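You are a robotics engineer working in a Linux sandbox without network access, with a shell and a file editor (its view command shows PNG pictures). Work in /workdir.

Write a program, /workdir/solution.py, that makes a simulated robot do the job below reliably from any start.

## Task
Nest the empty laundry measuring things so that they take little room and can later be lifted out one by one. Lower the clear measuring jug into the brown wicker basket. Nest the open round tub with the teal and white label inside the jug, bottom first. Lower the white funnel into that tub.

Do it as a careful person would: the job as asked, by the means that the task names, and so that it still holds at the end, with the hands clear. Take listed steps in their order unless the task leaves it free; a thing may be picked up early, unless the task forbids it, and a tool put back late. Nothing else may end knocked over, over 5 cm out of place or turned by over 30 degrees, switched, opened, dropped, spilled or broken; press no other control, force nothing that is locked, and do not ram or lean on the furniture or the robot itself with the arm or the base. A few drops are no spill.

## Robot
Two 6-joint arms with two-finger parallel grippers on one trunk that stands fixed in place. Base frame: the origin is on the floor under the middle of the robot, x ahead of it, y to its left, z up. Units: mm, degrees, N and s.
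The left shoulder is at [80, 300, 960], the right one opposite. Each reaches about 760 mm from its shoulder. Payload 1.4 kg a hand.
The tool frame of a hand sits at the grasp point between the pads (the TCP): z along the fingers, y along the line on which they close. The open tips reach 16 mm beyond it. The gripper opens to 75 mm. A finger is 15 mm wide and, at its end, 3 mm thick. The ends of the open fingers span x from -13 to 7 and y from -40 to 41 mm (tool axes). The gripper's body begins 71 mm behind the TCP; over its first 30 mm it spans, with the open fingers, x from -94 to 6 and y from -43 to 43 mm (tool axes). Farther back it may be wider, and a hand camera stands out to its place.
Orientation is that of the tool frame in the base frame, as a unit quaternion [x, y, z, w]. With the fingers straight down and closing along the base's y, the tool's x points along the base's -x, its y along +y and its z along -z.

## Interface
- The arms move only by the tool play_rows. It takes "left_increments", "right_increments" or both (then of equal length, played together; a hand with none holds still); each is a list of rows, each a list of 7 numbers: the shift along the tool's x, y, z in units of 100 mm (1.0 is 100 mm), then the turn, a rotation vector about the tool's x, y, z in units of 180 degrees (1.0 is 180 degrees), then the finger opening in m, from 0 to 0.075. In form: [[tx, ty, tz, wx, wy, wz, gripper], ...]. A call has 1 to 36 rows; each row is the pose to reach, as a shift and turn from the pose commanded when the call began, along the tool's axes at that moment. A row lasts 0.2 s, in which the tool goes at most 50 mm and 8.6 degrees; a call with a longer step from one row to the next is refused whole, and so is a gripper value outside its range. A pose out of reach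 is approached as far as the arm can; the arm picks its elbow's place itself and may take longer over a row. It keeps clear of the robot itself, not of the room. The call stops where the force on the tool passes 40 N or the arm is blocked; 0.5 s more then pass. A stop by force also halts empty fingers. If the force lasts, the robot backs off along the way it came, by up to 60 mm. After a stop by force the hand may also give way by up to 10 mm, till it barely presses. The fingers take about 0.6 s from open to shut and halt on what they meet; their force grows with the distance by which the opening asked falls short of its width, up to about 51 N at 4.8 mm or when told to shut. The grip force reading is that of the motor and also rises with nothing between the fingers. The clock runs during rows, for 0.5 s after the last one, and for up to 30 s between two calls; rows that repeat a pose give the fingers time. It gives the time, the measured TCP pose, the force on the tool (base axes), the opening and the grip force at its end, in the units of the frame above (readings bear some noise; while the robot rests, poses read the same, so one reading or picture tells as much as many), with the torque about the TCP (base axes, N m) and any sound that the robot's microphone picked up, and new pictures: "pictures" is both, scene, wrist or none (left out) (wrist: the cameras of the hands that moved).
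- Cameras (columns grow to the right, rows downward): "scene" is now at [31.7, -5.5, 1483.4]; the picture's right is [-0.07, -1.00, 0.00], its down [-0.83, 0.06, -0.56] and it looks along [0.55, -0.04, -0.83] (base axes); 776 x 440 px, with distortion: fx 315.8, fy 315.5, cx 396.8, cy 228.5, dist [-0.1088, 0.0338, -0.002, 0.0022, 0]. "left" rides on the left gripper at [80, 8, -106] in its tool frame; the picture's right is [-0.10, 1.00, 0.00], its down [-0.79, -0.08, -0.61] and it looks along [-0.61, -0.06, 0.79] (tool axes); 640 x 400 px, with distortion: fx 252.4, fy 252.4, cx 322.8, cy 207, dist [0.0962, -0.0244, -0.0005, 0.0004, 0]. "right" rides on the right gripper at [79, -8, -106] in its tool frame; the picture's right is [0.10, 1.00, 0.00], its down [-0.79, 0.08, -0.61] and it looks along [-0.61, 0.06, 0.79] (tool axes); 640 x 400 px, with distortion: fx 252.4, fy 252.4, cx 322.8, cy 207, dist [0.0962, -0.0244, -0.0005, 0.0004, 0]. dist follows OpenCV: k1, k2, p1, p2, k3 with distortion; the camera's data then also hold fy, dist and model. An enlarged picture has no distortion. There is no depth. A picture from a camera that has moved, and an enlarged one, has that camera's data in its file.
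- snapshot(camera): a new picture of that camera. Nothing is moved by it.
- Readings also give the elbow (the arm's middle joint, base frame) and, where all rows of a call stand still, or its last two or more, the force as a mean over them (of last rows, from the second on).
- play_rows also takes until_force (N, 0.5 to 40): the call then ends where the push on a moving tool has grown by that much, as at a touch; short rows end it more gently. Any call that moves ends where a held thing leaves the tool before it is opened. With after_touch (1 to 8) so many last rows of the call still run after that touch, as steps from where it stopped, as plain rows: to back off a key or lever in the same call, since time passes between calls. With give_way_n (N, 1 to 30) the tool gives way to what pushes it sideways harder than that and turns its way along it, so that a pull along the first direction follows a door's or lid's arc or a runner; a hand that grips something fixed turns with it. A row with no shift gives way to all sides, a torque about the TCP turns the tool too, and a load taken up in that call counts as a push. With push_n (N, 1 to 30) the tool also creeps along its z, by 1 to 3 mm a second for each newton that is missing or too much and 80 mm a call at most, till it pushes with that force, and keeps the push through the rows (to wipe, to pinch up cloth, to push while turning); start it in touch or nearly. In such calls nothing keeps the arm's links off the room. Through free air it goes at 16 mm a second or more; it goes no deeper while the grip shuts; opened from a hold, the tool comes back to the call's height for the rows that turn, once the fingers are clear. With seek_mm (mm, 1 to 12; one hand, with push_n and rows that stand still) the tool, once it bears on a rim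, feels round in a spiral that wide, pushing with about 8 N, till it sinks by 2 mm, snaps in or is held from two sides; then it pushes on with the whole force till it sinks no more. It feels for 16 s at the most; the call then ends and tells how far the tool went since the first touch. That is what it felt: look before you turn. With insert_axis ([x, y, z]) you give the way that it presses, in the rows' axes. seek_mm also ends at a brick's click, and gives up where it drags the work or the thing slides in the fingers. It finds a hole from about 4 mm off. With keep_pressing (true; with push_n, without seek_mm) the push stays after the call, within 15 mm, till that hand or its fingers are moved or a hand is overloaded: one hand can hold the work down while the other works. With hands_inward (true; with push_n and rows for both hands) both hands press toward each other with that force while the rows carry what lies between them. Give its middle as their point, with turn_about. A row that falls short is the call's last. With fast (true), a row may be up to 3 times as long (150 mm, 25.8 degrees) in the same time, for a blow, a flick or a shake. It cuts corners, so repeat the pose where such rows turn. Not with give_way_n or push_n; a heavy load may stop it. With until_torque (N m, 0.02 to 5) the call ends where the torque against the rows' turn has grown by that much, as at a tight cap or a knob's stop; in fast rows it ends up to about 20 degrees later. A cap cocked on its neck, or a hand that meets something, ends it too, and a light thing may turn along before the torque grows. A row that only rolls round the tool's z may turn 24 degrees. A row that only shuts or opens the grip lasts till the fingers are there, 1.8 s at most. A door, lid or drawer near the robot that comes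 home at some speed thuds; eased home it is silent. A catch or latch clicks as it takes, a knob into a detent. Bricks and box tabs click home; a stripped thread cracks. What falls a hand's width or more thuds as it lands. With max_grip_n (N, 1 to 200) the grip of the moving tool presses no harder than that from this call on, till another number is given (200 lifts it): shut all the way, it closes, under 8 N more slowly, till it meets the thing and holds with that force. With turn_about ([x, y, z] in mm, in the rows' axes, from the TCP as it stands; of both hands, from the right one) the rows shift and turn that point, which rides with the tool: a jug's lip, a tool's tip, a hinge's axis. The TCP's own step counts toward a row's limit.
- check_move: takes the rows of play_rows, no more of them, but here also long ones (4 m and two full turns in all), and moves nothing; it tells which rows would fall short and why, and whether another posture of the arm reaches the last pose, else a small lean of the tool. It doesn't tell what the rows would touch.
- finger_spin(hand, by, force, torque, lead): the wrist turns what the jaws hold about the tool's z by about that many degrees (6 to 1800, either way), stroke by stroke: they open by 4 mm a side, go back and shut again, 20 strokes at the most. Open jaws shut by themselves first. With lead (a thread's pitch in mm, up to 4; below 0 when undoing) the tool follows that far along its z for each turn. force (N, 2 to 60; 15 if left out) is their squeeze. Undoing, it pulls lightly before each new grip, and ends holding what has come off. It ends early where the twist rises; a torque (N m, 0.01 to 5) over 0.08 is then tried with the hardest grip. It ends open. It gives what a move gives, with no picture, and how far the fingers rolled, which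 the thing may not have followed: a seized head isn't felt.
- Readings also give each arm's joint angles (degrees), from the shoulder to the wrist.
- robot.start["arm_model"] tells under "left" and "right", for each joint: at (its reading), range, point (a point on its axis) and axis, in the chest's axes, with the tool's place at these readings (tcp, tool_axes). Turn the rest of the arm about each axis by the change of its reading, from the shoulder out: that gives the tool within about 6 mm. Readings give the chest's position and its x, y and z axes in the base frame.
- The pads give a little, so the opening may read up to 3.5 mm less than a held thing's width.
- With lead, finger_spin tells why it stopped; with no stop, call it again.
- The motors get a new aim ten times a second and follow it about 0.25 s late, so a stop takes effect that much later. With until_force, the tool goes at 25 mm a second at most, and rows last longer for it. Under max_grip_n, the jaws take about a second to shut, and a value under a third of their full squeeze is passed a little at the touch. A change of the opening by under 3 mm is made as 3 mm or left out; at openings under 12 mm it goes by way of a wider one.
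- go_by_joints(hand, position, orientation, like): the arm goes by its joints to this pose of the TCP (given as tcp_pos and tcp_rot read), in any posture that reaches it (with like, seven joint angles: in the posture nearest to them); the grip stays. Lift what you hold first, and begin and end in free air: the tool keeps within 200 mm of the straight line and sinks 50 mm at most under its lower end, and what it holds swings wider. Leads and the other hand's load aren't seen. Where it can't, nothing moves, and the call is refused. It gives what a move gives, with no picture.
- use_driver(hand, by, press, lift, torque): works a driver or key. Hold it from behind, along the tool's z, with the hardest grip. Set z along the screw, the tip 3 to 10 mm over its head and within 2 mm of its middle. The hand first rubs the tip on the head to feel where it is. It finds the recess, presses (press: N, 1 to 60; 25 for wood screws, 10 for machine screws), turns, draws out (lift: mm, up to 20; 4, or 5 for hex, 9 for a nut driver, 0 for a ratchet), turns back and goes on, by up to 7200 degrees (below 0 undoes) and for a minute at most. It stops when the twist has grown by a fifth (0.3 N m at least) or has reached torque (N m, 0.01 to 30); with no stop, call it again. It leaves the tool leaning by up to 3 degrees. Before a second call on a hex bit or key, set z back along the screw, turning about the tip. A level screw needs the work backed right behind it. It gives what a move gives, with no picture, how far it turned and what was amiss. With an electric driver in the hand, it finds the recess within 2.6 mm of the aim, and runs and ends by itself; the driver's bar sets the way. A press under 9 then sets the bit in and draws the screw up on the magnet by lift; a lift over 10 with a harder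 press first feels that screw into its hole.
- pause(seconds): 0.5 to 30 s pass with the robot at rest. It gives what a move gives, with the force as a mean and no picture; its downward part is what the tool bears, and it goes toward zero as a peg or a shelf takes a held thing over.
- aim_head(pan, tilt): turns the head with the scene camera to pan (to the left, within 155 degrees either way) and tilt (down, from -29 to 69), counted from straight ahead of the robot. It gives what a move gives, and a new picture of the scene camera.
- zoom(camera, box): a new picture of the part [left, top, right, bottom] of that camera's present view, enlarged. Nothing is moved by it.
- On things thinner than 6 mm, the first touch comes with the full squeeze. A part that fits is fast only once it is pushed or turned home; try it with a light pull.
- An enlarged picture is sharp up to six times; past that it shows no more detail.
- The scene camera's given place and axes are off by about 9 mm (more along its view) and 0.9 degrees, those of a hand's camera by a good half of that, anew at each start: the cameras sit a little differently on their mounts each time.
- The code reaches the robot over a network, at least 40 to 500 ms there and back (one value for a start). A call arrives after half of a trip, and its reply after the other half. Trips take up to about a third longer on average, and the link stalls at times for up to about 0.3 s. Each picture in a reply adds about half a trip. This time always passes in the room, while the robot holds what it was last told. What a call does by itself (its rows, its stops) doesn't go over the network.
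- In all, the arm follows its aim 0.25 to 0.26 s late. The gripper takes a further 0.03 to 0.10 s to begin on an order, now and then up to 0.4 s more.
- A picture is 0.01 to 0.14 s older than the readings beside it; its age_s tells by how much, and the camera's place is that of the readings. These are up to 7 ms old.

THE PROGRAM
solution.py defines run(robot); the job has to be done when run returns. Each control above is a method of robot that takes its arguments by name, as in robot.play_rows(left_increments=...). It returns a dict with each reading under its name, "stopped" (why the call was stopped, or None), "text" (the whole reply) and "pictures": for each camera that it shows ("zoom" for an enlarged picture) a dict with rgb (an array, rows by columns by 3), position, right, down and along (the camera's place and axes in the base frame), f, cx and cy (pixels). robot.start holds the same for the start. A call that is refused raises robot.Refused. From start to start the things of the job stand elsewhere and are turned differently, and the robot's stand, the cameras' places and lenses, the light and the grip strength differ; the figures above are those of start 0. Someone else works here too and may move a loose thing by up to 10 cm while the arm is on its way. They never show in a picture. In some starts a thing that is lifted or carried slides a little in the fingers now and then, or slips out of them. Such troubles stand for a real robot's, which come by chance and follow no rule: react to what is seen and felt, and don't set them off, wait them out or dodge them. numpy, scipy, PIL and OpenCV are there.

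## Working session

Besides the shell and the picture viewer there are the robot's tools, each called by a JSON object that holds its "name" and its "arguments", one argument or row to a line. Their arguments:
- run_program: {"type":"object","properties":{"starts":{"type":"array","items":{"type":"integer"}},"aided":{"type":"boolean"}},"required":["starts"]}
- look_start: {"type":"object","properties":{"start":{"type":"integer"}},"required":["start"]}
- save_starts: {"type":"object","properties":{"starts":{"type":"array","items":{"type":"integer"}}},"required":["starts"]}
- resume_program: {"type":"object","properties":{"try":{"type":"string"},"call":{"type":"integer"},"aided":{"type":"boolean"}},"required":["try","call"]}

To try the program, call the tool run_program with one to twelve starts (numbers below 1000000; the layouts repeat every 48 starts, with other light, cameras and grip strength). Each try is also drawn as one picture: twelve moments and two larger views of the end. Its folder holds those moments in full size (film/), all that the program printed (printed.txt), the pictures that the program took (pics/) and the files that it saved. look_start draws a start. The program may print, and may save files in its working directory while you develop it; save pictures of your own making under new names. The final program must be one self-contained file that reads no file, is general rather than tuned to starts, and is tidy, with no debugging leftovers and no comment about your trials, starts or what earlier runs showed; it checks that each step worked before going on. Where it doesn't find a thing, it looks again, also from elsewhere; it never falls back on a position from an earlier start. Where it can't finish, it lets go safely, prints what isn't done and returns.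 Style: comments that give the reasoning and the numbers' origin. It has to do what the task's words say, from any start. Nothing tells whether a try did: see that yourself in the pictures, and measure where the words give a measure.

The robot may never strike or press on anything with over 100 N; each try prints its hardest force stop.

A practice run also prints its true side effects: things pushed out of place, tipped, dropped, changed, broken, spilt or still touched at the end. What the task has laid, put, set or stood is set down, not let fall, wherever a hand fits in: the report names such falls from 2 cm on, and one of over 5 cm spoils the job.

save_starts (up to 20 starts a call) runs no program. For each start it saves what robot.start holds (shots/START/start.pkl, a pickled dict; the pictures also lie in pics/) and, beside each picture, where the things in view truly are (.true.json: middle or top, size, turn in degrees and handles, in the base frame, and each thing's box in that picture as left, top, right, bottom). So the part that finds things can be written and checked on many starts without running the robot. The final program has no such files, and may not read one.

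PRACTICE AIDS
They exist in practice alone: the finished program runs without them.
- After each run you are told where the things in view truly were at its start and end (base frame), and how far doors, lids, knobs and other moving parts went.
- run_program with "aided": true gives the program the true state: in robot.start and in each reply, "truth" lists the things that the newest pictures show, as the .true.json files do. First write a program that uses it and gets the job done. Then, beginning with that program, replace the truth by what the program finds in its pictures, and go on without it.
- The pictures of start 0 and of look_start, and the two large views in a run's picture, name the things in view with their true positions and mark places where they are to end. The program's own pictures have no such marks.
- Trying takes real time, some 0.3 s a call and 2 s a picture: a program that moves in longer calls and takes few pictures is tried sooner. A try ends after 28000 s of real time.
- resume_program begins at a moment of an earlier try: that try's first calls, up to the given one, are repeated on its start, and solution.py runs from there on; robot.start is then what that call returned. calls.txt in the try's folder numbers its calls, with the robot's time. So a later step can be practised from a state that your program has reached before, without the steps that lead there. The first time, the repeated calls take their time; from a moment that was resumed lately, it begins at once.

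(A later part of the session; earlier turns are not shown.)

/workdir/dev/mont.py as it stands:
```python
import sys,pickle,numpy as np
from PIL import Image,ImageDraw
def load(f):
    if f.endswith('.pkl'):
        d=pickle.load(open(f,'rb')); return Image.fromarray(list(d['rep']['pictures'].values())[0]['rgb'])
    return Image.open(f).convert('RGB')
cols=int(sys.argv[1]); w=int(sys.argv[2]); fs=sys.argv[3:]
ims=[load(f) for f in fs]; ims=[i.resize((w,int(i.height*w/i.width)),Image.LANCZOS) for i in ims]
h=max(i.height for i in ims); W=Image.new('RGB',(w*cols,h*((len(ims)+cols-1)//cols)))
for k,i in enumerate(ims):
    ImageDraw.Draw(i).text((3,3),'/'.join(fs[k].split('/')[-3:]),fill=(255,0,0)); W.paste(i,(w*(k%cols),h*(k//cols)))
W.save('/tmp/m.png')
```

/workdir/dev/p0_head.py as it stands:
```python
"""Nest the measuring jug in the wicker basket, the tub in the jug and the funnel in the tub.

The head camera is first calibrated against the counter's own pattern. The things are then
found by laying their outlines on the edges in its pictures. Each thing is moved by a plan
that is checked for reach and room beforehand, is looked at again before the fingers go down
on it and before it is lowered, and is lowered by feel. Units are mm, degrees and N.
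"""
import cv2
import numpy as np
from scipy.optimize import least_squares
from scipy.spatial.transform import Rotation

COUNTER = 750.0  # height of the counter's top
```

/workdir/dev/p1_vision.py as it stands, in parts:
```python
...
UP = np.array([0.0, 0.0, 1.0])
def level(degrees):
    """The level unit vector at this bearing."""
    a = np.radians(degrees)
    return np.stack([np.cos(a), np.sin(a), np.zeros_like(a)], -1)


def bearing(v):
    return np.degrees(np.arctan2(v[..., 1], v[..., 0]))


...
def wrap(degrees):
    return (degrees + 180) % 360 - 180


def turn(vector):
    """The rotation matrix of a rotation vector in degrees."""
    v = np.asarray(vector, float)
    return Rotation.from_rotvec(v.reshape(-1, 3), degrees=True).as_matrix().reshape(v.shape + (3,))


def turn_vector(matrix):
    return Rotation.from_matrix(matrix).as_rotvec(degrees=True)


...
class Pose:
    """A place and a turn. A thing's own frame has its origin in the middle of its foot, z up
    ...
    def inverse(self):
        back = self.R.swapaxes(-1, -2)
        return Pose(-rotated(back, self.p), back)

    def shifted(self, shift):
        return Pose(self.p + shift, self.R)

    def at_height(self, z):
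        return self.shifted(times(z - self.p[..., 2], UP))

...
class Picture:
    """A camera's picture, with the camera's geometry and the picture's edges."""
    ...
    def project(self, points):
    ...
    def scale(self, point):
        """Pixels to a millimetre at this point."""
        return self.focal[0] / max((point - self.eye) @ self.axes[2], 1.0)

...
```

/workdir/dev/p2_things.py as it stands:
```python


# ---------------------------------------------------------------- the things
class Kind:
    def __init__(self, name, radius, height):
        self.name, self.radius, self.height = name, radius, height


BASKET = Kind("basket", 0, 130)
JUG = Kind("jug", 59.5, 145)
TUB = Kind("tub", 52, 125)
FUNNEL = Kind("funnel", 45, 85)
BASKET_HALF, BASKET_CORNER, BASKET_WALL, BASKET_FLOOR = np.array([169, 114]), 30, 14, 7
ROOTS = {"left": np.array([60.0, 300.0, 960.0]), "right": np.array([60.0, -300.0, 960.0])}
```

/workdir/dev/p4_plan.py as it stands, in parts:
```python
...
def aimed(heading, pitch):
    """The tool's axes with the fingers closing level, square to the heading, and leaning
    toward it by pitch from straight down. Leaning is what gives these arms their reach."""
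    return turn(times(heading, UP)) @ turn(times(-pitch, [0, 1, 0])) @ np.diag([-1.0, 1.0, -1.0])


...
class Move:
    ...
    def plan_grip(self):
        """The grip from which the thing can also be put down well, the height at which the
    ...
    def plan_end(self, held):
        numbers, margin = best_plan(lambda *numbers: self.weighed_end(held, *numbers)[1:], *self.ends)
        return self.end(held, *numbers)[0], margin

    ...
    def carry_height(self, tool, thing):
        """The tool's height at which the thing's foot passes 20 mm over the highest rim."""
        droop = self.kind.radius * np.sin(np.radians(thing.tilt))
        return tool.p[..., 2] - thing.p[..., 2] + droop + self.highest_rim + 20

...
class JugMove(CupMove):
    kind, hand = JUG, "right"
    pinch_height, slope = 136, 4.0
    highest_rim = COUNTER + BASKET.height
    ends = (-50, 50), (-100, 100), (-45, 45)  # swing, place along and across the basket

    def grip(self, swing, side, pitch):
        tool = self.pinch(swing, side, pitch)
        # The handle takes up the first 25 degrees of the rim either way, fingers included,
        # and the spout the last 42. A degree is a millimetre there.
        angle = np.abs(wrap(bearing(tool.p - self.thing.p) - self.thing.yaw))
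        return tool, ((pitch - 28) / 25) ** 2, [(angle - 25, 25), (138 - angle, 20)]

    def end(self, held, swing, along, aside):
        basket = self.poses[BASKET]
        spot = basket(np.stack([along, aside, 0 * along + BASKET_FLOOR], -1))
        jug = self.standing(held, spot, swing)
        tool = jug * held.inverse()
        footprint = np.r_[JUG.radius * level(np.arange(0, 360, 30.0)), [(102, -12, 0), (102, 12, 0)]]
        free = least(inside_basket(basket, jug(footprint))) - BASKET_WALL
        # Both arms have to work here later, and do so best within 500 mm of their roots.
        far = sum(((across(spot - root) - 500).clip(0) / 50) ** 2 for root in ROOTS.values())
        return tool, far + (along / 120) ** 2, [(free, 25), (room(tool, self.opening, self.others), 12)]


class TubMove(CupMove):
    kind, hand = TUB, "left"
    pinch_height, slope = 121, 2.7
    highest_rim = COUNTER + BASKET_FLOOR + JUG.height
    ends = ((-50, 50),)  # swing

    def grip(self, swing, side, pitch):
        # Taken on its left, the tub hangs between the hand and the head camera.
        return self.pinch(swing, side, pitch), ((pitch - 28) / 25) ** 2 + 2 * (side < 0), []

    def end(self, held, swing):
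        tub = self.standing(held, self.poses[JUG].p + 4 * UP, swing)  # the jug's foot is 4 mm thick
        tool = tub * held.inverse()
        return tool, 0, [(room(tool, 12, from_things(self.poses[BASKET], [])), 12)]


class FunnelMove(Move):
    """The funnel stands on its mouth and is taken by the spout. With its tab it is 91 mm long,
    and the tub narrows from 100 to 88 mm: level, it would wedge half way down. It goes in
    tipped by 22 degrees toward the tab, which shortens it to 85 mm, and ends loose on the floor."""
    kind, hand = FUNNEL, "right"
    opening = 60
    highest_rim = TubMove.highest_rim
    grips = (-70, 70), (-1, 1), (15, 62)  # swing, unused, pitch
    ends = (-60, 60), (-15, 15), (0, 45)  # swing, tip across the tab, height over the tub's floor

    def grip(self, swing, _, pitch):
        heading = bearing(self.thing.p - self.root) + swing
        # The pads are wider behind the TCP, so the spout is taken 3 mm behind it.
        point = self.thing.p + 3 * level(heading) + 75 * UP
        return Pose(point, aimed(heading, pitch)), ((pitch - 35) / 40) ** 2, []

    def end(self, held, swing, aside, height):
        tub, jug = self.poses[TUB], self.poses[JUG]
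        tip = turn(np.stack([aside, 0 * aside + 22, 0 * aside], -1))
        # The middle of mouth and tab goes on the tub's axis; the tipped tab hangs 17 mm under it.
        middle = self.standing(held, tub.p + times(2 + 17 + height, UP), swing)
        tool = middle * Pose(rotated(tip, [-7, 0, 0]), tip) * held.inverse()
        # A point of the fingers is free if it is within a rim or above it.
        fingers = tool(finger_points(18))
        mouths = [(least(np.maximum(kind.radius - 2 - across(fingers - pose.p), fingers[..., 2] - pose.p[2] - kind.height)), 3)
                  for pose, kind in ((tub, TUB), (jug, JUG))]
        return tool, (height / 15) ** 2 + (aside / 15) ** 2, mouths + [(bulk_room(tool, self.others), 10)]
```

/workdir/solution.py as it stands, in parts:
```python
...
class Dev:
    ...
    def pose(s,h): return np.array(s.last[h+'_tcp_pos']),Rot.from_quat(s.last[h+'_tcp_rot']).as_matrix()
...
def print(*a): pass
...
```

```bash
cd /workdir/dev && cat > p3_arm.py <<'EOF'


# ---------------------------------------------------------------- the arms

class Setback(Exception):
    """A step did not work out; the job goes on from a fresh look at the counter."""


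class Arm:
    """The joints are soft and sticky, so the tool rests some millimetres off its command.
    Every move is therefore counted from where the tool has been read to be."""

    def __init__(self, robot, hand):
        self.robot, self.hand, self.root = robot, hand, ROOTS[hand]
        self.opening = 75
        self.read(robot.start)

    def read(self, reply):
        def reading(name):
            return np.array(reply[f"{self.hand}_{name}"], float)
        self.pose = Pose(reading("tcp_pos"), Rotation.from_quat(reading("tcp_rot")).as_matrix())
        self.elbow, self.gap, self.support = reading("elbow"), reading("opening"), reading("force")[2]
        self.stopped = reply["stopped"]

    def play(self, rows):
        self.read(self.robot.play_rows(**{f"{self.hand}_increments": rows}))

    def move(self, target, opening=None):
        """Go straight to a pose, easing in and out, at up to 45 mm and 8 degrees a row."""
        self.opening = self.opening if opening is None else opening
        step = self.pose.inverse() * target
        shift, twist = step.p, turn_vector(step.R)
        count = int(1.5 * max(np.linalg.norm(shift) / 45, np.linalg.norm(twist) / 8)) + 2
        t = np.arange(1, count + 1) / count
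        self.play([[*(part * shift / 100).tolist(), *(part * twist / 180).tolist(), self.opening / 1000]
                   for part in t * t * (3 - 2 * t)])

    def settle(self, target, opening=None, within=2.0):
        """Go to a pose and make up for what friction has kept back."""
        for _ in range(4):
            self.move(target, opening)
            if self.stopped or np.linalg.norm(target.p - self.pose.p) < within:
                break

    def set_fingers(self, opening):
        self.opening = opening
        self.play([[0, 0, 0, 0, 0, 0, opening / 1000]] * 2)

    def feel_down(self, target):
        """Sink to a pose in steps of 7 mm, and stop where something bears the hand. That shows
        as a command that runs ahead of the tool, and presses with about 0.8 N a millimetre.
        Returns how far above the pose the tool has ended."""
        ahead = -BACKLASH if self.rising else 0.0
        while self.pose.p[2] > target.p[2] + 1.5 and not self.stopped:
            before = self.pose.p[2]
            step = min(7.0, before - target.p[2] + 1)
            self.move(target.at_height(before - step))
            sunk = before - self.pose.p[2]
            ahead = 0.0 if sunk > 0.8 * step else ahead + step - sunk
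            if ahead > 9:
                self.move(self.pose.shifted(ahead * UP))
                break
        return self.pose.p[2] - target.p[2]

    def park(self):
        """Fold the arm out to its side, where it hides nothing from the head camera."""
        heading = np.sign(self.root[1]) * 50
        self.move(Pose(self.root + 160 * level(heading), aimed(heading, 10)), 20)
EOF
python3 - <<'EOF'
s=open('p3_arm.py').read()
s=s.replace("        ahead = -BACKLASH if self.rising else 0.0\n","        ahead = 0.0\n")
open('p3_arm.py','w').write(s)
EOF
cat > p6_job.py <<'EOF'


# ---------------------------------------------------------------- the job

class Job:
    def __init__(self, robot):
        self.arms = {hand: Arm(robot, hand) for hand in ROOTS}
        self.eyes = Eyes(robot, self.arms.values())
        self.poses = {}

    def begin(self):
        for arm in self.arms.values():
            arm.move(Pose(arm.pose.p + 90 * UP, aimed(0, 15)))
            arm.park()
        self.eyes.calibrate()

    def take(self, arm, move):
        grip, margin = move.plan_grip()
        note('grip', move.kind.name, grip.p.round(), round(180 - grip.tilt), round(margin))
        over = grip.at_height(move.thing.p[2] + move.kind.height + 40)
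        arm.move(grip.at_height(move.carry_height(grip, move.thing)), move.opening)
        arm.settle(over)
        seen = self.eyes.check(move.kind, move.thing, arm)
        if seen is None or np.linalg.norm(seen.p - move.thing.p) > 8:
            raise Setback(f"the {move.kind.name} is no longer where it was seen")
        short = arm.feel_down(grip)
        note('  short', round(short, 1), (arm.pose.p - grip.p).round(1))
        if short > 5:
            raise Setback(f"the fingers met something above the {move.kind.name}")
        arm.set_fingers(0)
        note('  gap', arm.gap)
        held = arm.pose.inverse() * move.thing
        arm.settle(grip.at_height(move.carry_height(grip, move.thing)), within=5)
        self.hold(arm, move)
        return held

    def hold(self, arm, move):
        if arm.stopped or arm.gap < 1.5:
            raise Setback(f"the {move.kind.name} is not in the hand: {arm.stopped} {arm.gap}")

    def put(self, arm, move, held):
        for looks in range(4):
            end, margin = move.plan_end(held)
            hover = end.at_height(move.carry_height(end, end * held))
            miss = np.linalg.norm(((arm.pose * held).p - (hover * held).p)[:2])
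            note('  end', end.p.round(), round(180 - end.tilt), round(margin), 'miss', round(miss, 1))
            if looks and miss < 2.5:
                break
            arm.settle(hover)
            self.hold(arm, move)
            target, thing = self.eyes.hovering(move.kind, arm.pose * held, move.into, self.poses[move.into], arm)
            self.poses[move.into] = target
            held = arm.pose.inverse() * thing
        arm.move(end.at_height(arm.pose.p[2] - 20))
        short = arm.feel_down(end.shifted(-move.overshoot * UP)) - move.overshoot
        note('  short', round(short, 1), (arm.pose.p - end.p).round(1))
        self.hold(arm, move)
        self.eyes.debug('before release')
        if short > 30:
            raise Setback("blocked")
        inward = (arm.pose * held).p - arm.pose.p
        arm.move(arm.pose.shifted(move.ease * level(bearing(inward))), move.release)
        arm.set_fingers(move.release)
        self.poses[move.kind] = end * held

    def withdraw(self, arm):
        arm.settle(arm.pose.at_height(max(arm.pose.p[2], 990)), within=8)
        arm.park()

    def transfer(self, kind_of_move):
        arm = self.arms[kind_of_move.hand]
        for attempt in range(3):
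            self.poses = self.eyes.survey(self.poses)
            move = kind_of_move(arm.root, self.poses)
            try:
                self.put(arm, move, self.take(arm, move))
                self.withdraw(arm)
                return
            except Setback as why:
                note('SETBACK', why)
                self.eyes.debug('setback')
                arm.set_fingers(30)
                self.withdraw(arm)


def run(robot):
    job = Job(robot)
    job.begin()
    for move in (JugMove, TubMove, FunnelMove):
        job.transfer(move)
    job.eyes.survey(job.poses)
EOF
python3 - <<'EOF'
s=open('p4_plan.py').read()
s=s.replace('''    kind, hand = JUG, "right"
''','''    kind, into, hand = JUG, BASKET, "right"
    release, ease, overshoot = 30, 0, 15
''').replace('''    kind, hand = TUB, "left"
''','''    kind, into, hand = TUB, JUG, "left"
    release, ease, overshoot = 12, 4, 8
''').replace('''    kind, hand = FUNNEL, "right"
''','''    kind, into, hand = FUNNEL, TUB, "right"
    release, ease, overshoot = 26, 0, 0
''')
open('p4_plan.py','w').write(s)
EOF
cat > stub.py <<'EOF'


import pickle
LOG=open('log.txt','w')
def note(*a): print(*a,file=LOG,flush=True)
NAME={JUG:'measuring jug',TUB:'empty stain powder tub',FUNNEL:'funnel',BASKET:'wicker basket'}
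_play=Arm.play
def play(self,rows):
    _play(self,rows)
    print(self.hand[0],len(rows),self.pose.p.round(1),'Fz',self.support,'gap',self.gap,self.stopped,file=MOVES,flush=True)
MOVES=open('moves.txt','w'); Arm.play=play
class Eyes:
    def __init__(s,robot,arms): s.r=robot; s.arms=list(arms); s.truth={}; s.n=0
    def save(s,tag,rep,**more):
        for t in rep.get('truth') or []: s.truth[t['name']]=t
        s.n+=1; arms={a.hand:dict(p=a.pose.p,R=a.pose.R,elbow=a.elbow,gap=a.gap) for a in s.arms}
        pickle.dump({'rep':rep,'arms':arms,'truth':dict(s.truth),**{k:(v.p,v.R) for k,v in more.items()}},open(f'{s.n:03d}_{tag}.pkl','wb')); return rep
    def calibrate(s):
        for a,b in ((-35,40),(35,40),(0,20),(0,55)): s.pic=Picture(s.save('head',s.r.aim_head(pan=a,tilt=b))['pictures']['scene'])
    def zoom(s,tag,P,half,**more):
        u,v=s.pic.project(P); h=half*s.pic.scale(P)
        return s.save(tag,s.r.zoom(camera='scene',box=[int(max(0,u-h)),int(max(0,v-h)),int(min(776,u+h)),int(min(440,v+h))]),**more)
    def true(s,k,like=None):
        t=s.truth[NAME[k]]; R=turn(t['yaw']*UP)
        if like is not None and t['tilt']>2: R=turn(wrap(t['yaw']-like.yaw)*UP)@like.R
        return Pose(np.array(t['centre'])-R@[{JUG:15,FUNNEL:7.5}.get(k,0),0,k.height/2],R)
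    def say(s,tag,ks): note('   ',tag,*[f"{k.name}{np.array(t['centre']).astype(int)} y{t['yaw']:.0f} t{t['tilt']} z{t['foot_top_z'][0]:.0f}" for k in ks for t in [s.truth[NAME[k]]]])
    def survey(s,poses):
        if not poses:
            for i,b in enumerate(([150,140,450,310],[370,140,670,310])): s.save(f'tile{i}',s.r.zoom(camera='scene',box=b))
        else: s.save('scene',s.r.snapshot(camera='scene'))
        s.zoom('z_basket',s.true(BASKET).p+90*UP,150); s.say('survey',NAME)
        return {k:s.true(k) for k in NAME}
    def check(s,k,pose,arm):
        s.zoom('z_check_'+k.name,pose.p+k.height/2*UP,120,pose=pose); s.save('w_check_'+k.name,s.r.snapshot(camera=arm.hand),pose=pose)
        return s.true(k)
    def hovering(s,k,pose,into,target,arm):
        s.zoom('z_hover_'+k.name,np.r_[pose.p[:2],930],150 if k is JUG else 120,pose=pose,target=target); s.save('w_hover_'+k.name,s.r.snapshot(camera=arm.hand),pose=pose,target=target)
        s.say('hover',[k,into]); q=s.true(k,pose); note('    off',(q.p-pose.p).round(1),'tilt',round(pose.tilt),'yaw',round(wrap(q.yaw-pose.yaw)))
        return s.true(into),q
    def debug(s,tag):
        s.save('scene_'+tag.split()[-1],s.r.snapshot(camera='scene')); s.say(tag,[JUG,TUB,FUNNEL])
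EOF
cat p0_head.py p1_vision.py p2_things.py p3_arm.py p4_plan.py stub.py p6_job.py > ../solution.py; python3 -c "import ast;ast.parse(open('../solution.py').read())"
```

```text
(no output)
```

{"name": "run_program", "arguments": {
  "starts": [49,50],
  "aided": true
}}

```text
start 49: the program ran to its end; ended at 259 s after 201 calls; force stops 8, the hardest at 40 N; side effects: peg basket tipped; peg basket was pushed out of place; peg basket is still touched; measuring jug was dropped, not set down; funnel was dropped, not set down; measuring jug was let fall 72 cm into its place; picture: runs/011_start49/film.png
truly, at the start (base frame, mm): measuring jug middle [496.0, -316.0, 822.0], turned -84.0 degrees; wicker basket middle [500.0, 50.0, 815.0], turned -90.0 degrees; empty stain powder tub middle [572.0, 372.0, 813.0], turned 179.0 degrees; funnel middle [518.0, -516.0, 792.0], turned 79.0 degrees; top left built-in cupboard drawer middle [559.0, 363.0, 556.0], slid to 0.0 (shut 0.0, open 353.0)
truly, at the end (base frame, mm): measuring jug middle [248.0, 250.0, 66.0], turned 154.0 degrees; wicker basket middle [262.0, 230.0, 130.0], turned -98.0 degrees; empty stain powder tub middle [258.0, 249.0, 51.0], turned -30.0 degrees; funnel middle [608.0, -549.0, 792.0], turned 80.0 degrees
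truly, parts that move: top left built-in cupboard drawer slides from 0 (shut) to 353 (open) mm: 0 at the start, 0 to 0 on the way, 0 at the end; work light rocker turns from -7 (shut) to 7 (open) degrees: 7 at the start, 7 to 7 on the way, 7 at the end; top right built-in cupboard drawer slides from 0 (shut) to 353 (open) mm: 0 at the start, 0 to 0 on the way, 0 at the end; spray trigger turns from 0 (shut) to 24 (open) degrees: -0 at the start, -0 to -0 on the way, -0 at the end

start 50: the program ran to its end; ended at 331 s after 258 calls; force stops 0; side effects: funnel was dropped, not set down; measuring jug was let fall 3 cm into its place; picture: runs/011_start50/film.png
truly, at the start (base frame, mm): measuring jug middle [463.0, -282.0, 822.0], turned 162.0 degrees; wicker basket middle [432.0, 13.0, 815.0], turned -83.0 degrees; empty stain powder tub middle [441.0, 421.0, 813.0], turned 178.0 degrees; funnel middle [473.0, -542.0, 792.0], turned 6.0 degrees; top left built-in cupboard drawer middle [509.0, 363.0, 556.0], slid to 0.0 (shut 0.0, open 353.0)
truly, at the end (base frame, mm): measuring jug middle [433.0, 5.0, 830.0], turned -136.0 degrees; wicker basket middle [431.0, 13.0, 815.0], turned -83.0 degrees; empty stain powder tub middle [443.0, 14.0, 825.0], turned 134.0 degrees; funnel middle [449.0, 24.0, 820.0], turned 65.0 degrees
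truly, parts that move: top left built-in cupboard drawer slides from 0 (shut) to 353 (open) mm: 0 at the start, 0 to 0 on the way, 0 at the end; work light rocker turns from -7 (shut) to 7 (open) degrees: 7 at the start, 7 to 7 on the way, 7 at the end; top right built-in cupboard drawer slides from 0 (shut) to 353 (open) mm: 0 at the start, 0 to 0 on the way, 0 at the end
```

```bash
cd /workdir/runs; cat 011_start49/log.txt; echo; cat 011_start50/log.txt
```

```text
    survey jug[ 496 -316  822] y-84 t0 z750 tub[572 372 813] y179 t0 z750 funnel[ 518 -516  792] y79 t0 z750 basket[500  50 815] y-90 t0 z750
grip jug [ 454. -344.  886.] 33 21
SETBACK the jug is no longer where it was seen
    setback jug[ 528 -276  822] y-84 t0 z750 tub[572 372 813] y179 t0 z750 funnel[ 518 -516  792] y79 t0 z750
    survey jug[ 528 -276  822] y-84 t0 z750 tub[572 372 813] y179 t0 z750 funnel[ 518 -516  792] y79 t0 z750 basket[500  50 815] y-90 t0 z750
grip jug [ 486. -303.  886.] 34 21
  short -0.4 [-2.   0.1 -0.4]
  gap 4.8
  end [493. -49. 893.] 33 21 miss 273.8
    hover jug[498 -12 971] y-36 t2 z896 basket[500  50 815] y-90 t0 z750
    off [  3.5 -10.7  -2.5] tilt 0 yaw -7
  end [493. -46. 896.] 33 24 miss 3.9
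    hover jug[492  -7 971] y-32 t2 z895 basket[500  50 815] y-90 t0 z750
    off [-2.1  1.6 -0.2] tilt 0 yaw 0
  end [495. -49. 896.] 33 21 miss 5.2
    hover jug[496 -10 973] y-32 t2 z897 basket[500  50 815] y-90 t0 z750
    off [-0.4  0.2 -0.2] tilt 0 yaw 1
  end [495. -52. 896.] 33 19 miss 2.6
    hover jug[497 -13 976] y-33 t2 z900 basket[500  50 815] y-90 t0 z750
    off [ 1.2 -0.8  1.7] tilt 0 yaw 0
  short 45.8 [-0.9 -0.4 45.8]
    before release jug[496 -15 876] y-33 t2 z800 tub[572 372 813] y179 t0 z750 funnel[ 518 -516  792] y79 t0 z750
SETBACK blocked
    setback jug[496 -15 876] y-33 t2 z800 tub[572 372 813] y179 t0 z750 funnel[ 518 -516  792] y79 t0 z750
    survey jug[491 -13 830] y-32 t0 z758 tub[572 372 813] y179 t0 z750 funnel[ 518 -516  792] y79 t0 z750 basket[500  50 815] y-90 t0 z750
grip jug [487. -63. 894.] 32 12
  short 50.3 [-1.  -0.3 50.3]
SETBACK the fingers met something above the jug
    setback jug[491 -13 830] y-32 t0 z758 tub[572 372 813] y179 t0 z750 funnel[ 518 -516  792] y79 t0 z750
    survey jug[491 -13 830] y-32 t0 z758 tub[572 372 813] y179 t0 z750 funnel[ 518 -516  792] y79 t0 z750 basket[500  50 815] y-90 t0 z750
grip tub [560. 422. 872.] 36 25
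  short -0.9 [ 0.1 -0.8 -0.9]
  gap 3.2
  end [504.  36. 882.] 37 25 miss 390.3
    hover tub[479  -1 978] y130 t4 z911 jug[491 -13 830] y-32 t0 z758
    off [-0.2  2.7 -6.2] tilt 1 yaw -4
  end [500.  36. 888.] 37 25 miss 5.4
    hover tub[477  -4 987] y137 t3 z921 jug[491 -13 830] y-32 t0 z758
    off [-0.7  1.1 -0.3] tilt 0 yaw 0
  end [499.  36. 889.] 37 25 miss 1.4
  short 9.6 [ 1.7 -1.   9.6]
    before release jug[491 -13 831] y-32 t0 z758 tub[480  -7 834] y139 t2 z769 funnel[ 518 -516  792] y79 t0 z750
    survey jug[248 250  66] y154 t86 z-44 tub[258 249  51] y-30 t87 z-16 funnel[ 518 -516  792] y79 t0 z750 basket[265 203 131] y-96 t140 z0
grip funnel [ 519. -521.  824.] 29 -553
  short 0.4 [-1.5  0.4  0.4]
  gap 12.6
SETBACK the funnel is not in the hand: stopped in row 2 (right hand): the force on the tool passed its limit at 40 N (the readings are from after the stop); the commanded pose is now the measured one 12.2
    setback jug[248 250  66] y154 t86 z-44 tub[258 249  51] y-30 t87 z-16 funnel[ 554 -532  906] y72 t9 z858
    survey jug[248 250  66] y154 t86 z-44 tub[258 249  51] y-30 t87 z-16 funnel[ 608 -549  792] y80 t0 z750 basket[262 229 130] y-98 t141 z0
grip funnel [ 609. -555.  824.] 29 -554
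  short 45.1 [-45.8  10.5  45.1]
SETBACK the fingers met something above the funnel
    setback jug[248 250  66] y154 t86 z-44 tub[258 249  51] y-30 t87 z-16 funnel[ 608 -549  792] y80 t0 z750
    survey jug[248 250  66] y154 t86 z-44 tub[258 249  51] y-30 t87 z-16 funnel[ 608 -549  792] y80 t0 z750 basket[262 230 130] y-98 t141 z0
grip funnel [ 609. -555.  824.] 29 -554
  short 31.7 [-65.4  22.2  31.7]
SETBACK the fingers met something above the funnel
    setback jug[248 250  66] y154 t86 z-44 tub[258 249  51] y-30 t87 z-16 funnel[ 608 -549  792] y80 t0 z750
    survey jug[248 250  66] y154 t86 z-44 tub[258 249  51] y-30 t87 z-16 funnel[ 608 -549  792] y80 t0 z750 basket[262 230 130] y-98 t140 z0

    survey jug[ 463 -282  822] y162 t0 z750 tub[441 421 813] y178 t0 z750 funnel[ 473 -542  792] y6 t0 z750 basket[432  13 815] y-83 t0 z750
grip jug [ 488. -229.  886.] 31 24
  short 0.6 [0.3 0.4 0.6]
  gap 3.7
  end [402.  49. 892.] 30 25 miss 299.4
    hover jug[442   0 970] y-137 t7 z887 basket[432  13 815] y-83 t0 z750
    off [ 5.2 -0.  -1.2] tilt 0 yaw 1
  end [398.  52. 893.] 30 25 miss 5.0
    hover jug[437   2 971] y-137 t7 z889 basket[432  13 815] y-83 t0 z750
    off [ 1.3 -0.5 -0.6] tilt 0 yaw 1
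  end [397.  51. 894.] 30 25 miss 2.4
  short 40.4 [-1.  -1.3 40.4]
    before release jug[436  -1 869] y-141 t7 z790 tub[441 421 813] y178 t0 z750 funnel[ 473 -542  792] y6 t0 z750
SETBACK blocked
    setback jug[436  -1 869] y-141 t7 z790 tub[441 421 813] y178 t0 z750 funnel[ 473 -542  792] y6 t0 z750
    survey jug[441  -6 830] y-143 t0 z758 tub[441 421 813] y178 t0 z750 funnel[ 473 -542  792] y6 t0 z750 basket[432  13 815] y-83 t0 z750
grip jug [483. -47. 894.] 33 25
  short -0.5 [-0.3  0.  -0.5]
  gap 4.8
  end [480. -27. 893.] 34 26 miss 20.1
    hover jug[441  10 968] y-137 t4 z888 basket[432  13 815] y-83 t0 z750
    off [ 6.2  4.  -5. ] tilt 0 yaw -2
  end [475. -31. 898.] 34 25 miss 7.5
    hover jug[434   5 972] y-137 t4 z892 basket[432  13 815] y-83 t0 z750
    off [-0.8  0.5 -0.3] tilt 0 yaw 0
  end [475. -31. 898.] 34 25 miss 1.8
  short 58.7 [-0.5 -0.3 58.7]
    before release jug[434   1 881] y-135 t4 z803 tub[441 421 813] y178 t0 z750 funnel[ 473 -542  792] y6 t0 z750
SETBACK blocked
    setback jug[434   1 881] y-135 t4 z803 tub[441 421 813] y178 t0 z750 funnel[ 473 -542  792] y6 t0 z750
    survey jug[432   1 830] y-135 t0 z758 tub[441 421 813] y178 t0 z750 funnel[ 473 -542  792] y6 t0 z750 basket[432  13 815] y-83 t0 z750
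grip jug [405.  56. 894.] 32 25
  short 24.5 [-0.2 -1.2 24.5]
SETBACK the fingers met something above the jug
    setback jug[432   1 830] y-135 t0 z758 tub[441 421 813] y178 t0 z750 funnel[ 473 -542  792] y6 t0 z750
    survey jug[432   1 830] y-135 t0 z758 tub[441 421 813] y178 t0 z750 funnel[ 473 -542  792] y6 t0 z750 basket[432  13 815] y-83 t0 z750
grip tub [426. 470. 872.] 30 25
  short 0.2 [-0.6 -0.4  0.2]
  gap 4.6
  end [471.  55. 882.] 30 25 miss 408.0
    hover tub[446  16 980] y131 t1 z916 jug[432   1 830] y-135 t0 z758
    off [ 3.1  3.2 -3.9] tilt 1 yaw 5
  end [465.  51. 887.] 29 25 miss 5.6
    hover tub[444  13 984] y135 t1 z920 jug[432   1 830] y-135 t0 z758
    off [ 1.7  1.6 -0.6] tilt 0 yaw 0
  end [463.  50. 887.] 29 25 miss 2.0
  short 11.4 [ 1.5 -0.5 11.4]
    before release jug[435   2 831] y-133 t1 z757 tub[444  10 836] y135 t2 z771 funnel[ 473 -542  792] y6 t0 z750
    survey jug[434   6 830] y-135 t0 z758 tub[444  14 825] y134 t0 z762 funnel[ 473 -542  792] y6 t0 z750 basket[432  13 815] y-83 t0 z750
grip funnel [ 468. -544.  824.] 53 3
  short -1.4 [ 0.7 -0.2 -1.4]
  gap 16.7
  end [455.  36. 856.] 33 3 miss 549.7
    hover funnel[456  33 976] y78 t25 z918 tub[444  14 825] y134 t0 z762
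    off [ 6.6  3.3 -0.6] tilt 22 yaw 2
  end [445.  33. 852.] 33 3 miss 7.0
    hover funnel[445  32 974] y84 t25 z917 tub[444  14 825] y134 t0 z762
    off [-1.2  0.8 -1.5] tilt 22 yaw 0
  end [453.  30. 856.] 32 5 miss 1.7
  short 72.7 [-1.6 -0.3 72.7]
    before release jug[434   6 830] y-135 t0 z758 tub[444  14 825] y134 t0 z762 funnel[453  26 899] y66 t25 z841
SETBACK blocked
    setback jug[434   6 830] y-135 t0 z758 tub[444  14 825] y134 t0 z762 funnel[453  26 899] y66 t25 z841
    survey jug[434   6 830] y-135 t0 z758 tub[444  14 825] y134 t0 z762 funnel[450  25 820] y65 t18 z766 basket[432  13 815] y-83 t0 z750
grip funnel [449.  20. 852.] 60 -26
  short 49.6 [ 1.2  0.2 49.6]
SETBACK the fingers met something above the funnel
    setback jug[434   5 830] y-136 t0 z758 tub[444  14 825] y134 t0 z762 funnel[449  24 820] y65 t18 z766
    survey jug[433   5 830] y-136 t0 z758 tub[443  14 825] y134 t0 z762 funnel[449  24 820] y65 t18 z766 basket[431  13 815] y-83 t0 z750
grip funnel [448.  19. 852.] 60 -26
  short 47.7 [ 1.4  2.  47.7]
SETBACK the fingers met something above the funnel
    setback jug[433   5 830] y-136 t0 z758 tub[443  14 825] y134 t0 z762 funnel[449  24 820] y65 t18 z766
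    survey jug[433   5 830] y-136 t0 z758 tub[443  14 825] y134 t0 z762 funnel[449  24 820] y65 t18 z766 basket[431  13 815] y-83 t0 z750
```

View /workdir/runs/011_start49/film.png

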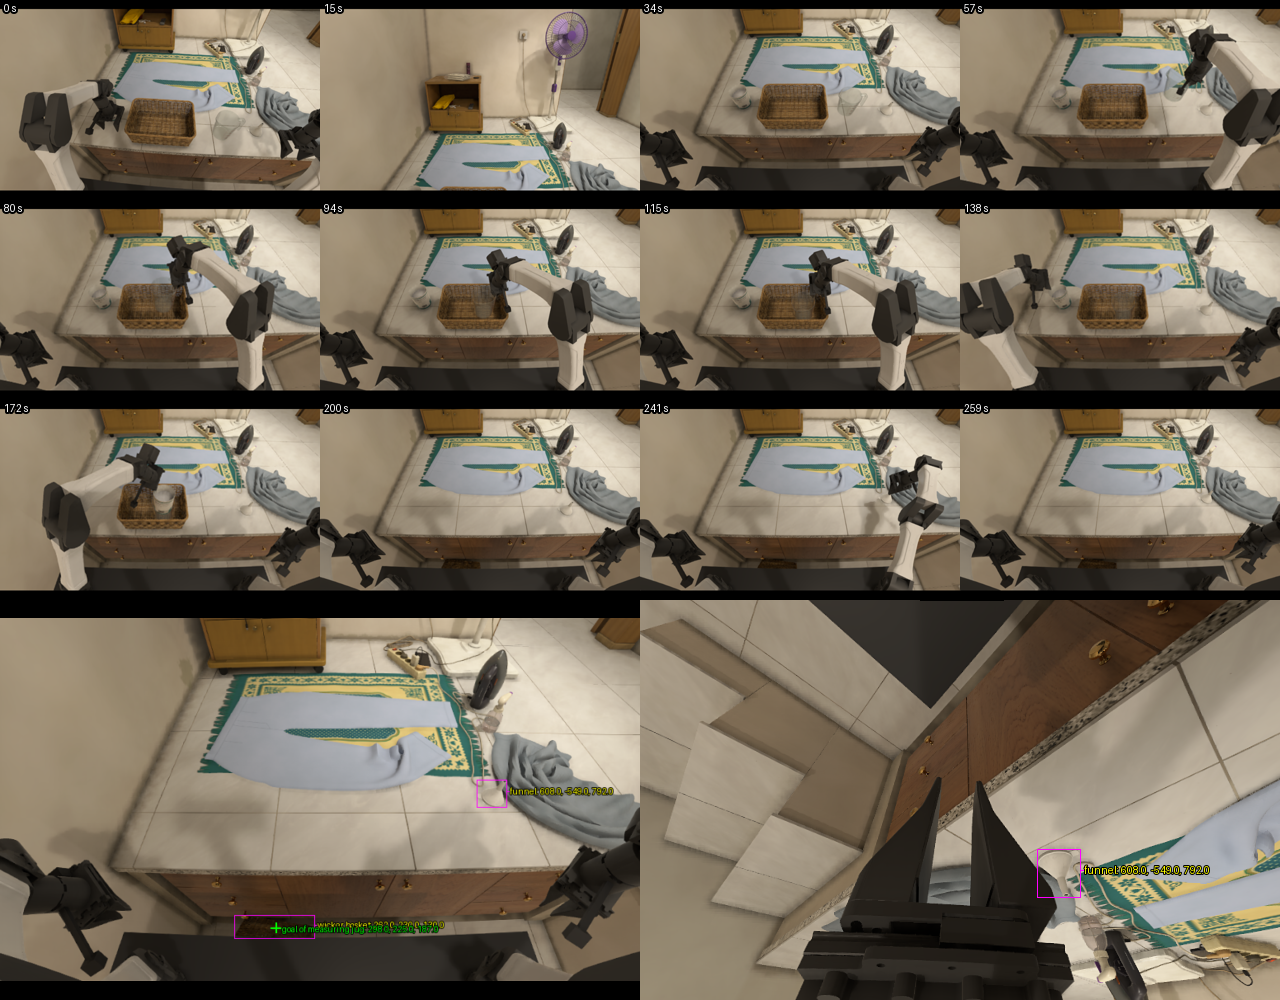

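```bash
cd /workdir/runs && grep -n "" 011_start49/moves.txt | cut -c1-110 | sed -n '12,62p;128,146p'; tail -3 011_start49/calls.txt | cut -c1-300; ls -l --time-style=full-iso 011_start49/*.pkl 011_start50/*.pkl | awk '{print $7,$9}' | sed -n '1p;20p;40p;60p'
```

```text
12:r 13 [ 484.  -302.3 1036.3] Fz -0.4 gap 44.4 None
13:r 5 [ 487.5 -303.2  939.9] Fz 2.1 gap 44.4 None
14:r 2 [ 485.  -303.8  932.5] Fz 1.3 gap 44.4 None
15:r 2 [ 484.9 -303.3  932.4] Fz -0.1 gap 44.4 None
16:r 2 [ 485.3 -305.   932.5] Fz -2.4 gap 44.4 None
17:r 2 [ 488.9 -303.4  930.8] Fz 2.6 gap 44.4 None
18:r 2 [ 486.  -303.1  921.7] Fz 0.4 gap 44.4 None
19:r 2 [ 485.4 -302.9  914.4] Fz -0.1 gap 44.4 None
20:r 2 [ 487.2 -304.2  909.5] Fz 2.0 gap 44.4 None
21:r 2 [ 487.  -303.3  902.6] Fz 1.3 gap 44.4 None
22:r 2 [ 484.8 -304.5  894.6] Fz 2.1 gap 44.4 None
23:r 2 [ 484.1 -303.4  885.1] Fz 1.0 gap 44.4 None
24:r 2 [ 485.8 -302.7  885.6] Fz 1.1 gap 4.8 None
25:r 7 [ 481.9 -304.  1023.9] Fz -4.7 gap 4.6 None
26:r 2 [ 485.3 -303.1 1030.9] Fz -3.7 gap 4.6 None
27:r 2 [ 486.  -303.  1036.3] Fz -0.8 gap 4.6 None
28:r 12 [ 497.9  -52.7 1044.5] Fz 2.3 gap 4.6 None
29:r 2 [ 492.6  -49.  1037.4] Fz -4.8 gap 4.6 None
30:r 2 [ 491.7  -46.  1037.5] Fz -7.9 gap 4.6 None
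31:r 2 [ 495.7  -47.2 1039.8] Fz -3.0 gap 4.6 None
32:r 2 [ 496.   -49.  1039.8] Fz -0.7 gap 4.6 None
33:r 2 [ 495.5  -51.9 1027.1] Fz -5.2 gap 4.6 None
34:r 2 [ 496.6  -52.6 1036.2] Fz -6.2 gap 4.6 None
35:r 2 [ 495.5  -51.4 1041. ] Fz -7.1 gap 4.6 None
36:r 2 [ 494.9  -52.3 1024.7] Fz 3.2 gap 4.6 None
37:r 2 [ 494.4  -51.9 1018.4] Fz -0.4 gap 4.6 None
38:r 2 [ 496.   -51.8 1011. ] Fz 1.4 gap 4.6 None
39:r 2 [ 495.2  -51.3 1002.6] Fz 0.6 gap 4.6 None
40:r 2 [495.4 -50.8 998.6] Fz 1.7 gap 4.6 None
41:r 2 [494.9 -52.2 989.4] Fz 0.3 gap 4.6 None
42:r 2 [496.  -51.8 984.1] Fz 1.7 gap 4.6 None
43:r 2 [495.  -52.3 975.6] Fz 1.6 gap 4.6 None
44:r 2 [496.3 -51.5 970.6] Fz 0.5 gap 4.6 None
45:r 2 [495.3 -53.3 960.1] Fz -2.5 gap 4.6 None
46:r 2 [494.8 -50.3 956. ] Fz 0.5 gap 4.6 None
47:r 2 [494.6 -51.7 948.1] Fz -0.6 gap 4.6 None
48:r 2 [495.5 -51.  943.9] Fz 1.2 gap 4.6 None
49:r 2 [496.2 -51.9 939.5] Fz 0.1 gap 4.6 None
50:r 2 [495.7 -51.3 938.2] Fz 0.9 gap 4.6 None
51:r 2 [494.3 -52.2 942.1] Fz -3.1 gap 4.6 None
52:r 2 [496.6 -49.9 947.7] Fz -0.7 gap 29.6 None
53:r 3 [498.2 -48.8 993.2] Fz -0.9 gap 29.6 None
54:r 18 [ 163.  -422.4  963.6] Fz -0.1 gap 19.6 None
55:r 18 [ 487.2  -65.7 1038.3] Fz -3.9 gap 43.6 None
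56:r 5 [486.  -62.5 936.7] Fz -2.5 gap 43.6 None
57:r 2 [486.5 -63.  938.1] Fz -0.7 gap 43.6 None
58:r 2 [486.9 -62.8 941.9] Fz -2.6 gap 43.6 None
59:r 2 [488.1 -61.9 939.9] Fz 2.6 gap 43.6 None
60:r 2 [487.5 -62.2 938.4] Fz 0.2 gap 43.6 None
61:r 2 [486.  -63.2 943.8] Fz -2.5 gap 43.6 None
62:r 2 [486.1 -63.1 943.9] Fz -1.8 gap 29.6 None
128:r 2 [ 522.1 -523.1  826.8] Fz 3.7 gap 12.6 None
129:r 7 [ 556.5 -543.9  958.7] Fz -7.3 gap 12.2 None
130:r 3 [ 570.2 -552.1  969.1] Fz -8.9 gap 12.2 None
131:r 4 [ 562.  -545.6  942.3] Fz -7.6 gap 12.2 None
132:r 4 [ 568.4 -549.2  952.1] Fz 0.3 gap 12.2 stopped in row 2 (right hand): the force on the tool passed its
133:r 2 [ 562.5 -545.9  946.5] Fz -1.3 gap 30.2 None
134:r 3 [ 566.4 -548.   940. ] Fz -0.5 gap 30.2 stopped in row 2 (right hand): the force on the tool passed it
135:r 19 [ 166.7 -427.1  971. ] Fz 2.8 gap 20.2 None
136:r 17 [ 537.6 -546.5  994. ] Fz -4.2 gap 60.2 None
137:r 6 [ 572.3 -555.6  970.9] Fz -4.2 gap 60.2 None
138:r 5 [ 563.4 -544.2  869.6] Fz -11.2 gap 60.2 stopped in row 3 (right hand): the force on the tool passed i
139:r 2 [ 576.9 -551.2  913.1] Fz 0.3 gap 30.2 None
140:r 4 [ 561.7 -543.   900.3] Fz -1.3 gap 30.2 stopped in row 3 (right hand): the force on the tool passed it
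141:r 16 [ 555.4 -538.7  885.7] Fz 0.1 gap 20.2 stopped in row 2 (right hand): the force on the tool passed it
142:r 6 [ 548.  -537.3  875.5] Fz -6.0 gap 60.2 stopped in row 3 (right hand): the force on the tool passed it
143:r 4 [ 543.8 -532.5  856.2] Fz -7.3 gap 60.2 stopped in row 3 (right hand): the force on the tool passed it
144:r 2 [ 547.9 -534.8  876.5] Fz 2.3 gap 30.2 None
145:r 5 [ 554.8 -539.7  880.8] Fz -2.0 gap 30.2 stopped in row 3 (right hand): the force on the tool passed it
146:r 16 [ 164.9 -424.7  971.5] Fz 3.6 gap 20.2 None
199 257.8 s play_rows
200 258.0 s snapshot
201 258.4 s zoom
21:48:42.914380821 011_start49/001_head.pkl
21:49:55.047054271 011_start49/020_w_hover_jug.pkl
21:52:29.612986117 011_start49/040_z_basket.pkl
21:48:48.613183111 011_start50/005_tile0.pkl
```

```bash
cd /workdir/runs && grep -n "" 011_start49/moves.txt | cut -c1-190 | sed -n '100,120p'; python3 ../dev/mont.py 2 776 011_start49/pics/$(ls 011_start49/pics | grep scene.png | sed -n 11p) 011_start49/film/$(ls 011_start49/film | sed -n 9p); ls 011_start49/film 011_start49/*.pkl | tr '\n' ' '
```

```text
100:l 2 [500.5  35.6 951. ] Fz -2.7 gap 3.2 None
101:l 2 [499.7  34.7 947.6] Fz -3.3 gap 3.2 None
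102:l 2 [500.1  35.7 941.2] Fz -5.5 gap 3.2 None
103:l 2 [499.9  34.4 936.6] Fz -2.7 gap 3.2 None
104:l 2 [498.9  35.1 929. ] Fz -2.5 gap 3.2 None
105:l 2 [500.2  34.5 923.3] Fz -2.4 gap 3.2 None
106:l 2 [499.9  35.7 915.2] Fz -2.2 gap 3.2 None
107:l 2 [500.   35.3 909.1] Fz -4.0 gap 3.2 None
108:l 2 [499.4  34.7 901.8] Fz -3.4 gap 3.2 None
109:l 2 [500.6  34.9 897.9] Fz -1.1 gap 3.2 None
110:l 2 [501.3  34.4 897.6] Fz 4.7 gap 3.2 None
111:l 2 [501.2  34.6 898.1] Fz -1.6 gap 3.2 None
112:l 2 [500.2  31.7 898.5] Fz -3.3 gap 12.2 None
113:l 2 [500.2  31.7 898.6] Fz -2.5 gap 12.2 None
114:l 5 [492.5  38.3 962.6] Fz -9.0 gap 12.2 None
115:l 2 [497.5  36.5 987.3] Fz -4.8 gap 12.2 None
116:l 19 [187.  402.6 930.7] Fz 1.7 gap 20.2 None
117:r 19 [ 527.  -535.7 1006.8] Fz -9.1 gap 59.6 None
118:r 6 [ 464.9 -490.5  855.4] Fz -0.2 gap 59.6 None
119:r 4 [ 517.4 -518.1  887.4] Fz -0.4 gap 59.6 None
120:r 2 [ 519.9 -520.8  873.6] Fz -1.0 gap 59.6 None
011_start49/001_head.pkl 011_start49/002_head.pkl 011_start49/003_head.pkl 011_start49/004_head.pkl 011_start49/005_tile0.pkl 011_start49/006_tile1.pkl 011_start49/007_z_basket.pkl 011_start49/008_z_check_jug.pkl 011_start49/009_w_check_jug.pkl 011_start49/010_scene_setback.pkl 011_start49/011_scene.pkl 011_start49/012_z_basket.pkl 011_start49/013_z_check_jug.pkl 011_start49/014_w_check_jug.pkl 011_start49/015_z_hover_jug.pkl 011_start49/016_w_hover_jug.pkl 011_start49/017_z_hover_jug.pkl 011_start49/018_w_hover_jug.pkl 011_start49/019_z_hover_jug.pkl 011_start49/020_w_hover_jug.pkl 011_start49/021_z_hover_jug.pkl 011_start49/022_w_hover_jug.pkl 011_start49/023_scene_release.pkl 011_start49/024_scene_setback.pkl 011_start49/025_scene.pkl 011_start49/026_z_basket.pkl 011_start49/027_z_check_jug.pkl 011_start49/028_w_check_jug.pkl 011_start49/029_scene_setback.pkl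 011_start49/030_scene.pkl 011_start49/031_z_basket.pkl 011_start49/032_z_check_tub.pkl 011_start49/033_w_check_tub.pkl 011_start49/034_z_hover_tub.pkl 011_start49/035_w_hover_tub.pkl 011_start49/036_z_hover_tub.pkl 011_start49/037_w_hover_tub.pkl 011_start49/038_scene_release.pkl 011_start49/039_scene.pkl 011_start49/040_z_basket.pkl 011_start49/041_z_check_funnel.pkl 011_start49/042_w_check_funnel.pkl 011_start49/043_scene_setback.pkl 011_start49/044_scene.pkl 011_start49/045_z_basket.pkl 011_start49/046_z_check_funnel.pkl 011_start49/047_w_check_funnel.pkl 011_start49/048_scene_setback.pkl 011_start49/049_scene.pkl 011_start49/050_z_basket.pkl 011_start49/051_z_check_funnel.pkl 011_start49/052_w_check_funnel.pkl 011_start49/053_scene_setback.pkl 011_start49/054_scene.pkl 011_start49/055_z_basket.pkl  011_start49/film: 00_0s.png 01_15s.png 02_34s.png 03_57s.png 04_80s.png 05_94s.png 06_115s.png 07_138s.png 08_172s.png 09_200s.png 10_241s.png 11_259s.png 
```

```bash
cd /workdir && grep play_rows runs/011_start49/calls.txt | sed -n '111p;113p;115p'; cp solution.py /tmp/sol_a.py; cat > solution.py <<'EOF'
def run(robot):
    r=robot.zoom(camera='scene',box=[300,110,520,290])
    print([(t['name'],t['centre'],t['tilt']) for t in r['truth'] if 'jug' in t['name'] or 'tub' in t['name']])
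    robot.snapshot(camera='left')
EOF
```

```text
148 189.4 s play_rows
151 192.1 s play_rows
153 195.1 s play_rows
```

{"name": "resume_program", "arguments": {
  "try": "runs/011_start49",
  "call": 153,
  "aided": true
}}

```text
start 49: the program ran to its end; ended at 196 s after 2 calls; force stops 0; side effects: stain powder tub is still touched; measuring jug is still touched; picture: runs/012_start49/film.png
truly, at the start (base frame, mm): measuring jug middle [496.0, -316.0, 822.0], turned -84.0 degrees; wicker basket middle [500.0, 50.0, 815.0], turned -90.0 degrees; empty stain powder tub middle [572.0, 372.0, 813.0], turned 179.0 degrees; funnel middle [518.0, -516.0, 792.0], turned 79.0 degrees; top left built-in cupboard drawer middle [559.0, 363.0, 556.0], slid to 0.0 (shut 0.0, open 353.0)
truly, at the end (base frame, mm): measuring jug middle [487.0, -1.0, 914.0], turned -39.0 degrees; wicker basket middle [500.0, 50.0, 815.0], turned -90.0 degrees; empty stain powder tub middle [476.0, 6.0, 918.0], turned 132.0 degrees; funnel middle [518.0, -516.0, 792.0], turned 79.0 degrees
truly, parts that move: top left built-in cupboard drawer slides from 0 (shut) to 353 (open) mm: 0 at the start, 0 to 0 on the way, 0 at the end
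[('measuring jug', [487.0, -1.0, 914.0], 5), ('empty stain powder tub', [476.0, 6.0, 918.0], 7)]
```

```bash
cd /workdir && ls runs/012_start49/pics | tail -4; python3 dev/mont.py 2 776 $(ls runs/012_start49/pics/*.png | tail -2)
```

```text
182_zoom.json
182_zoom.png
183_left.json
183_left.png
```

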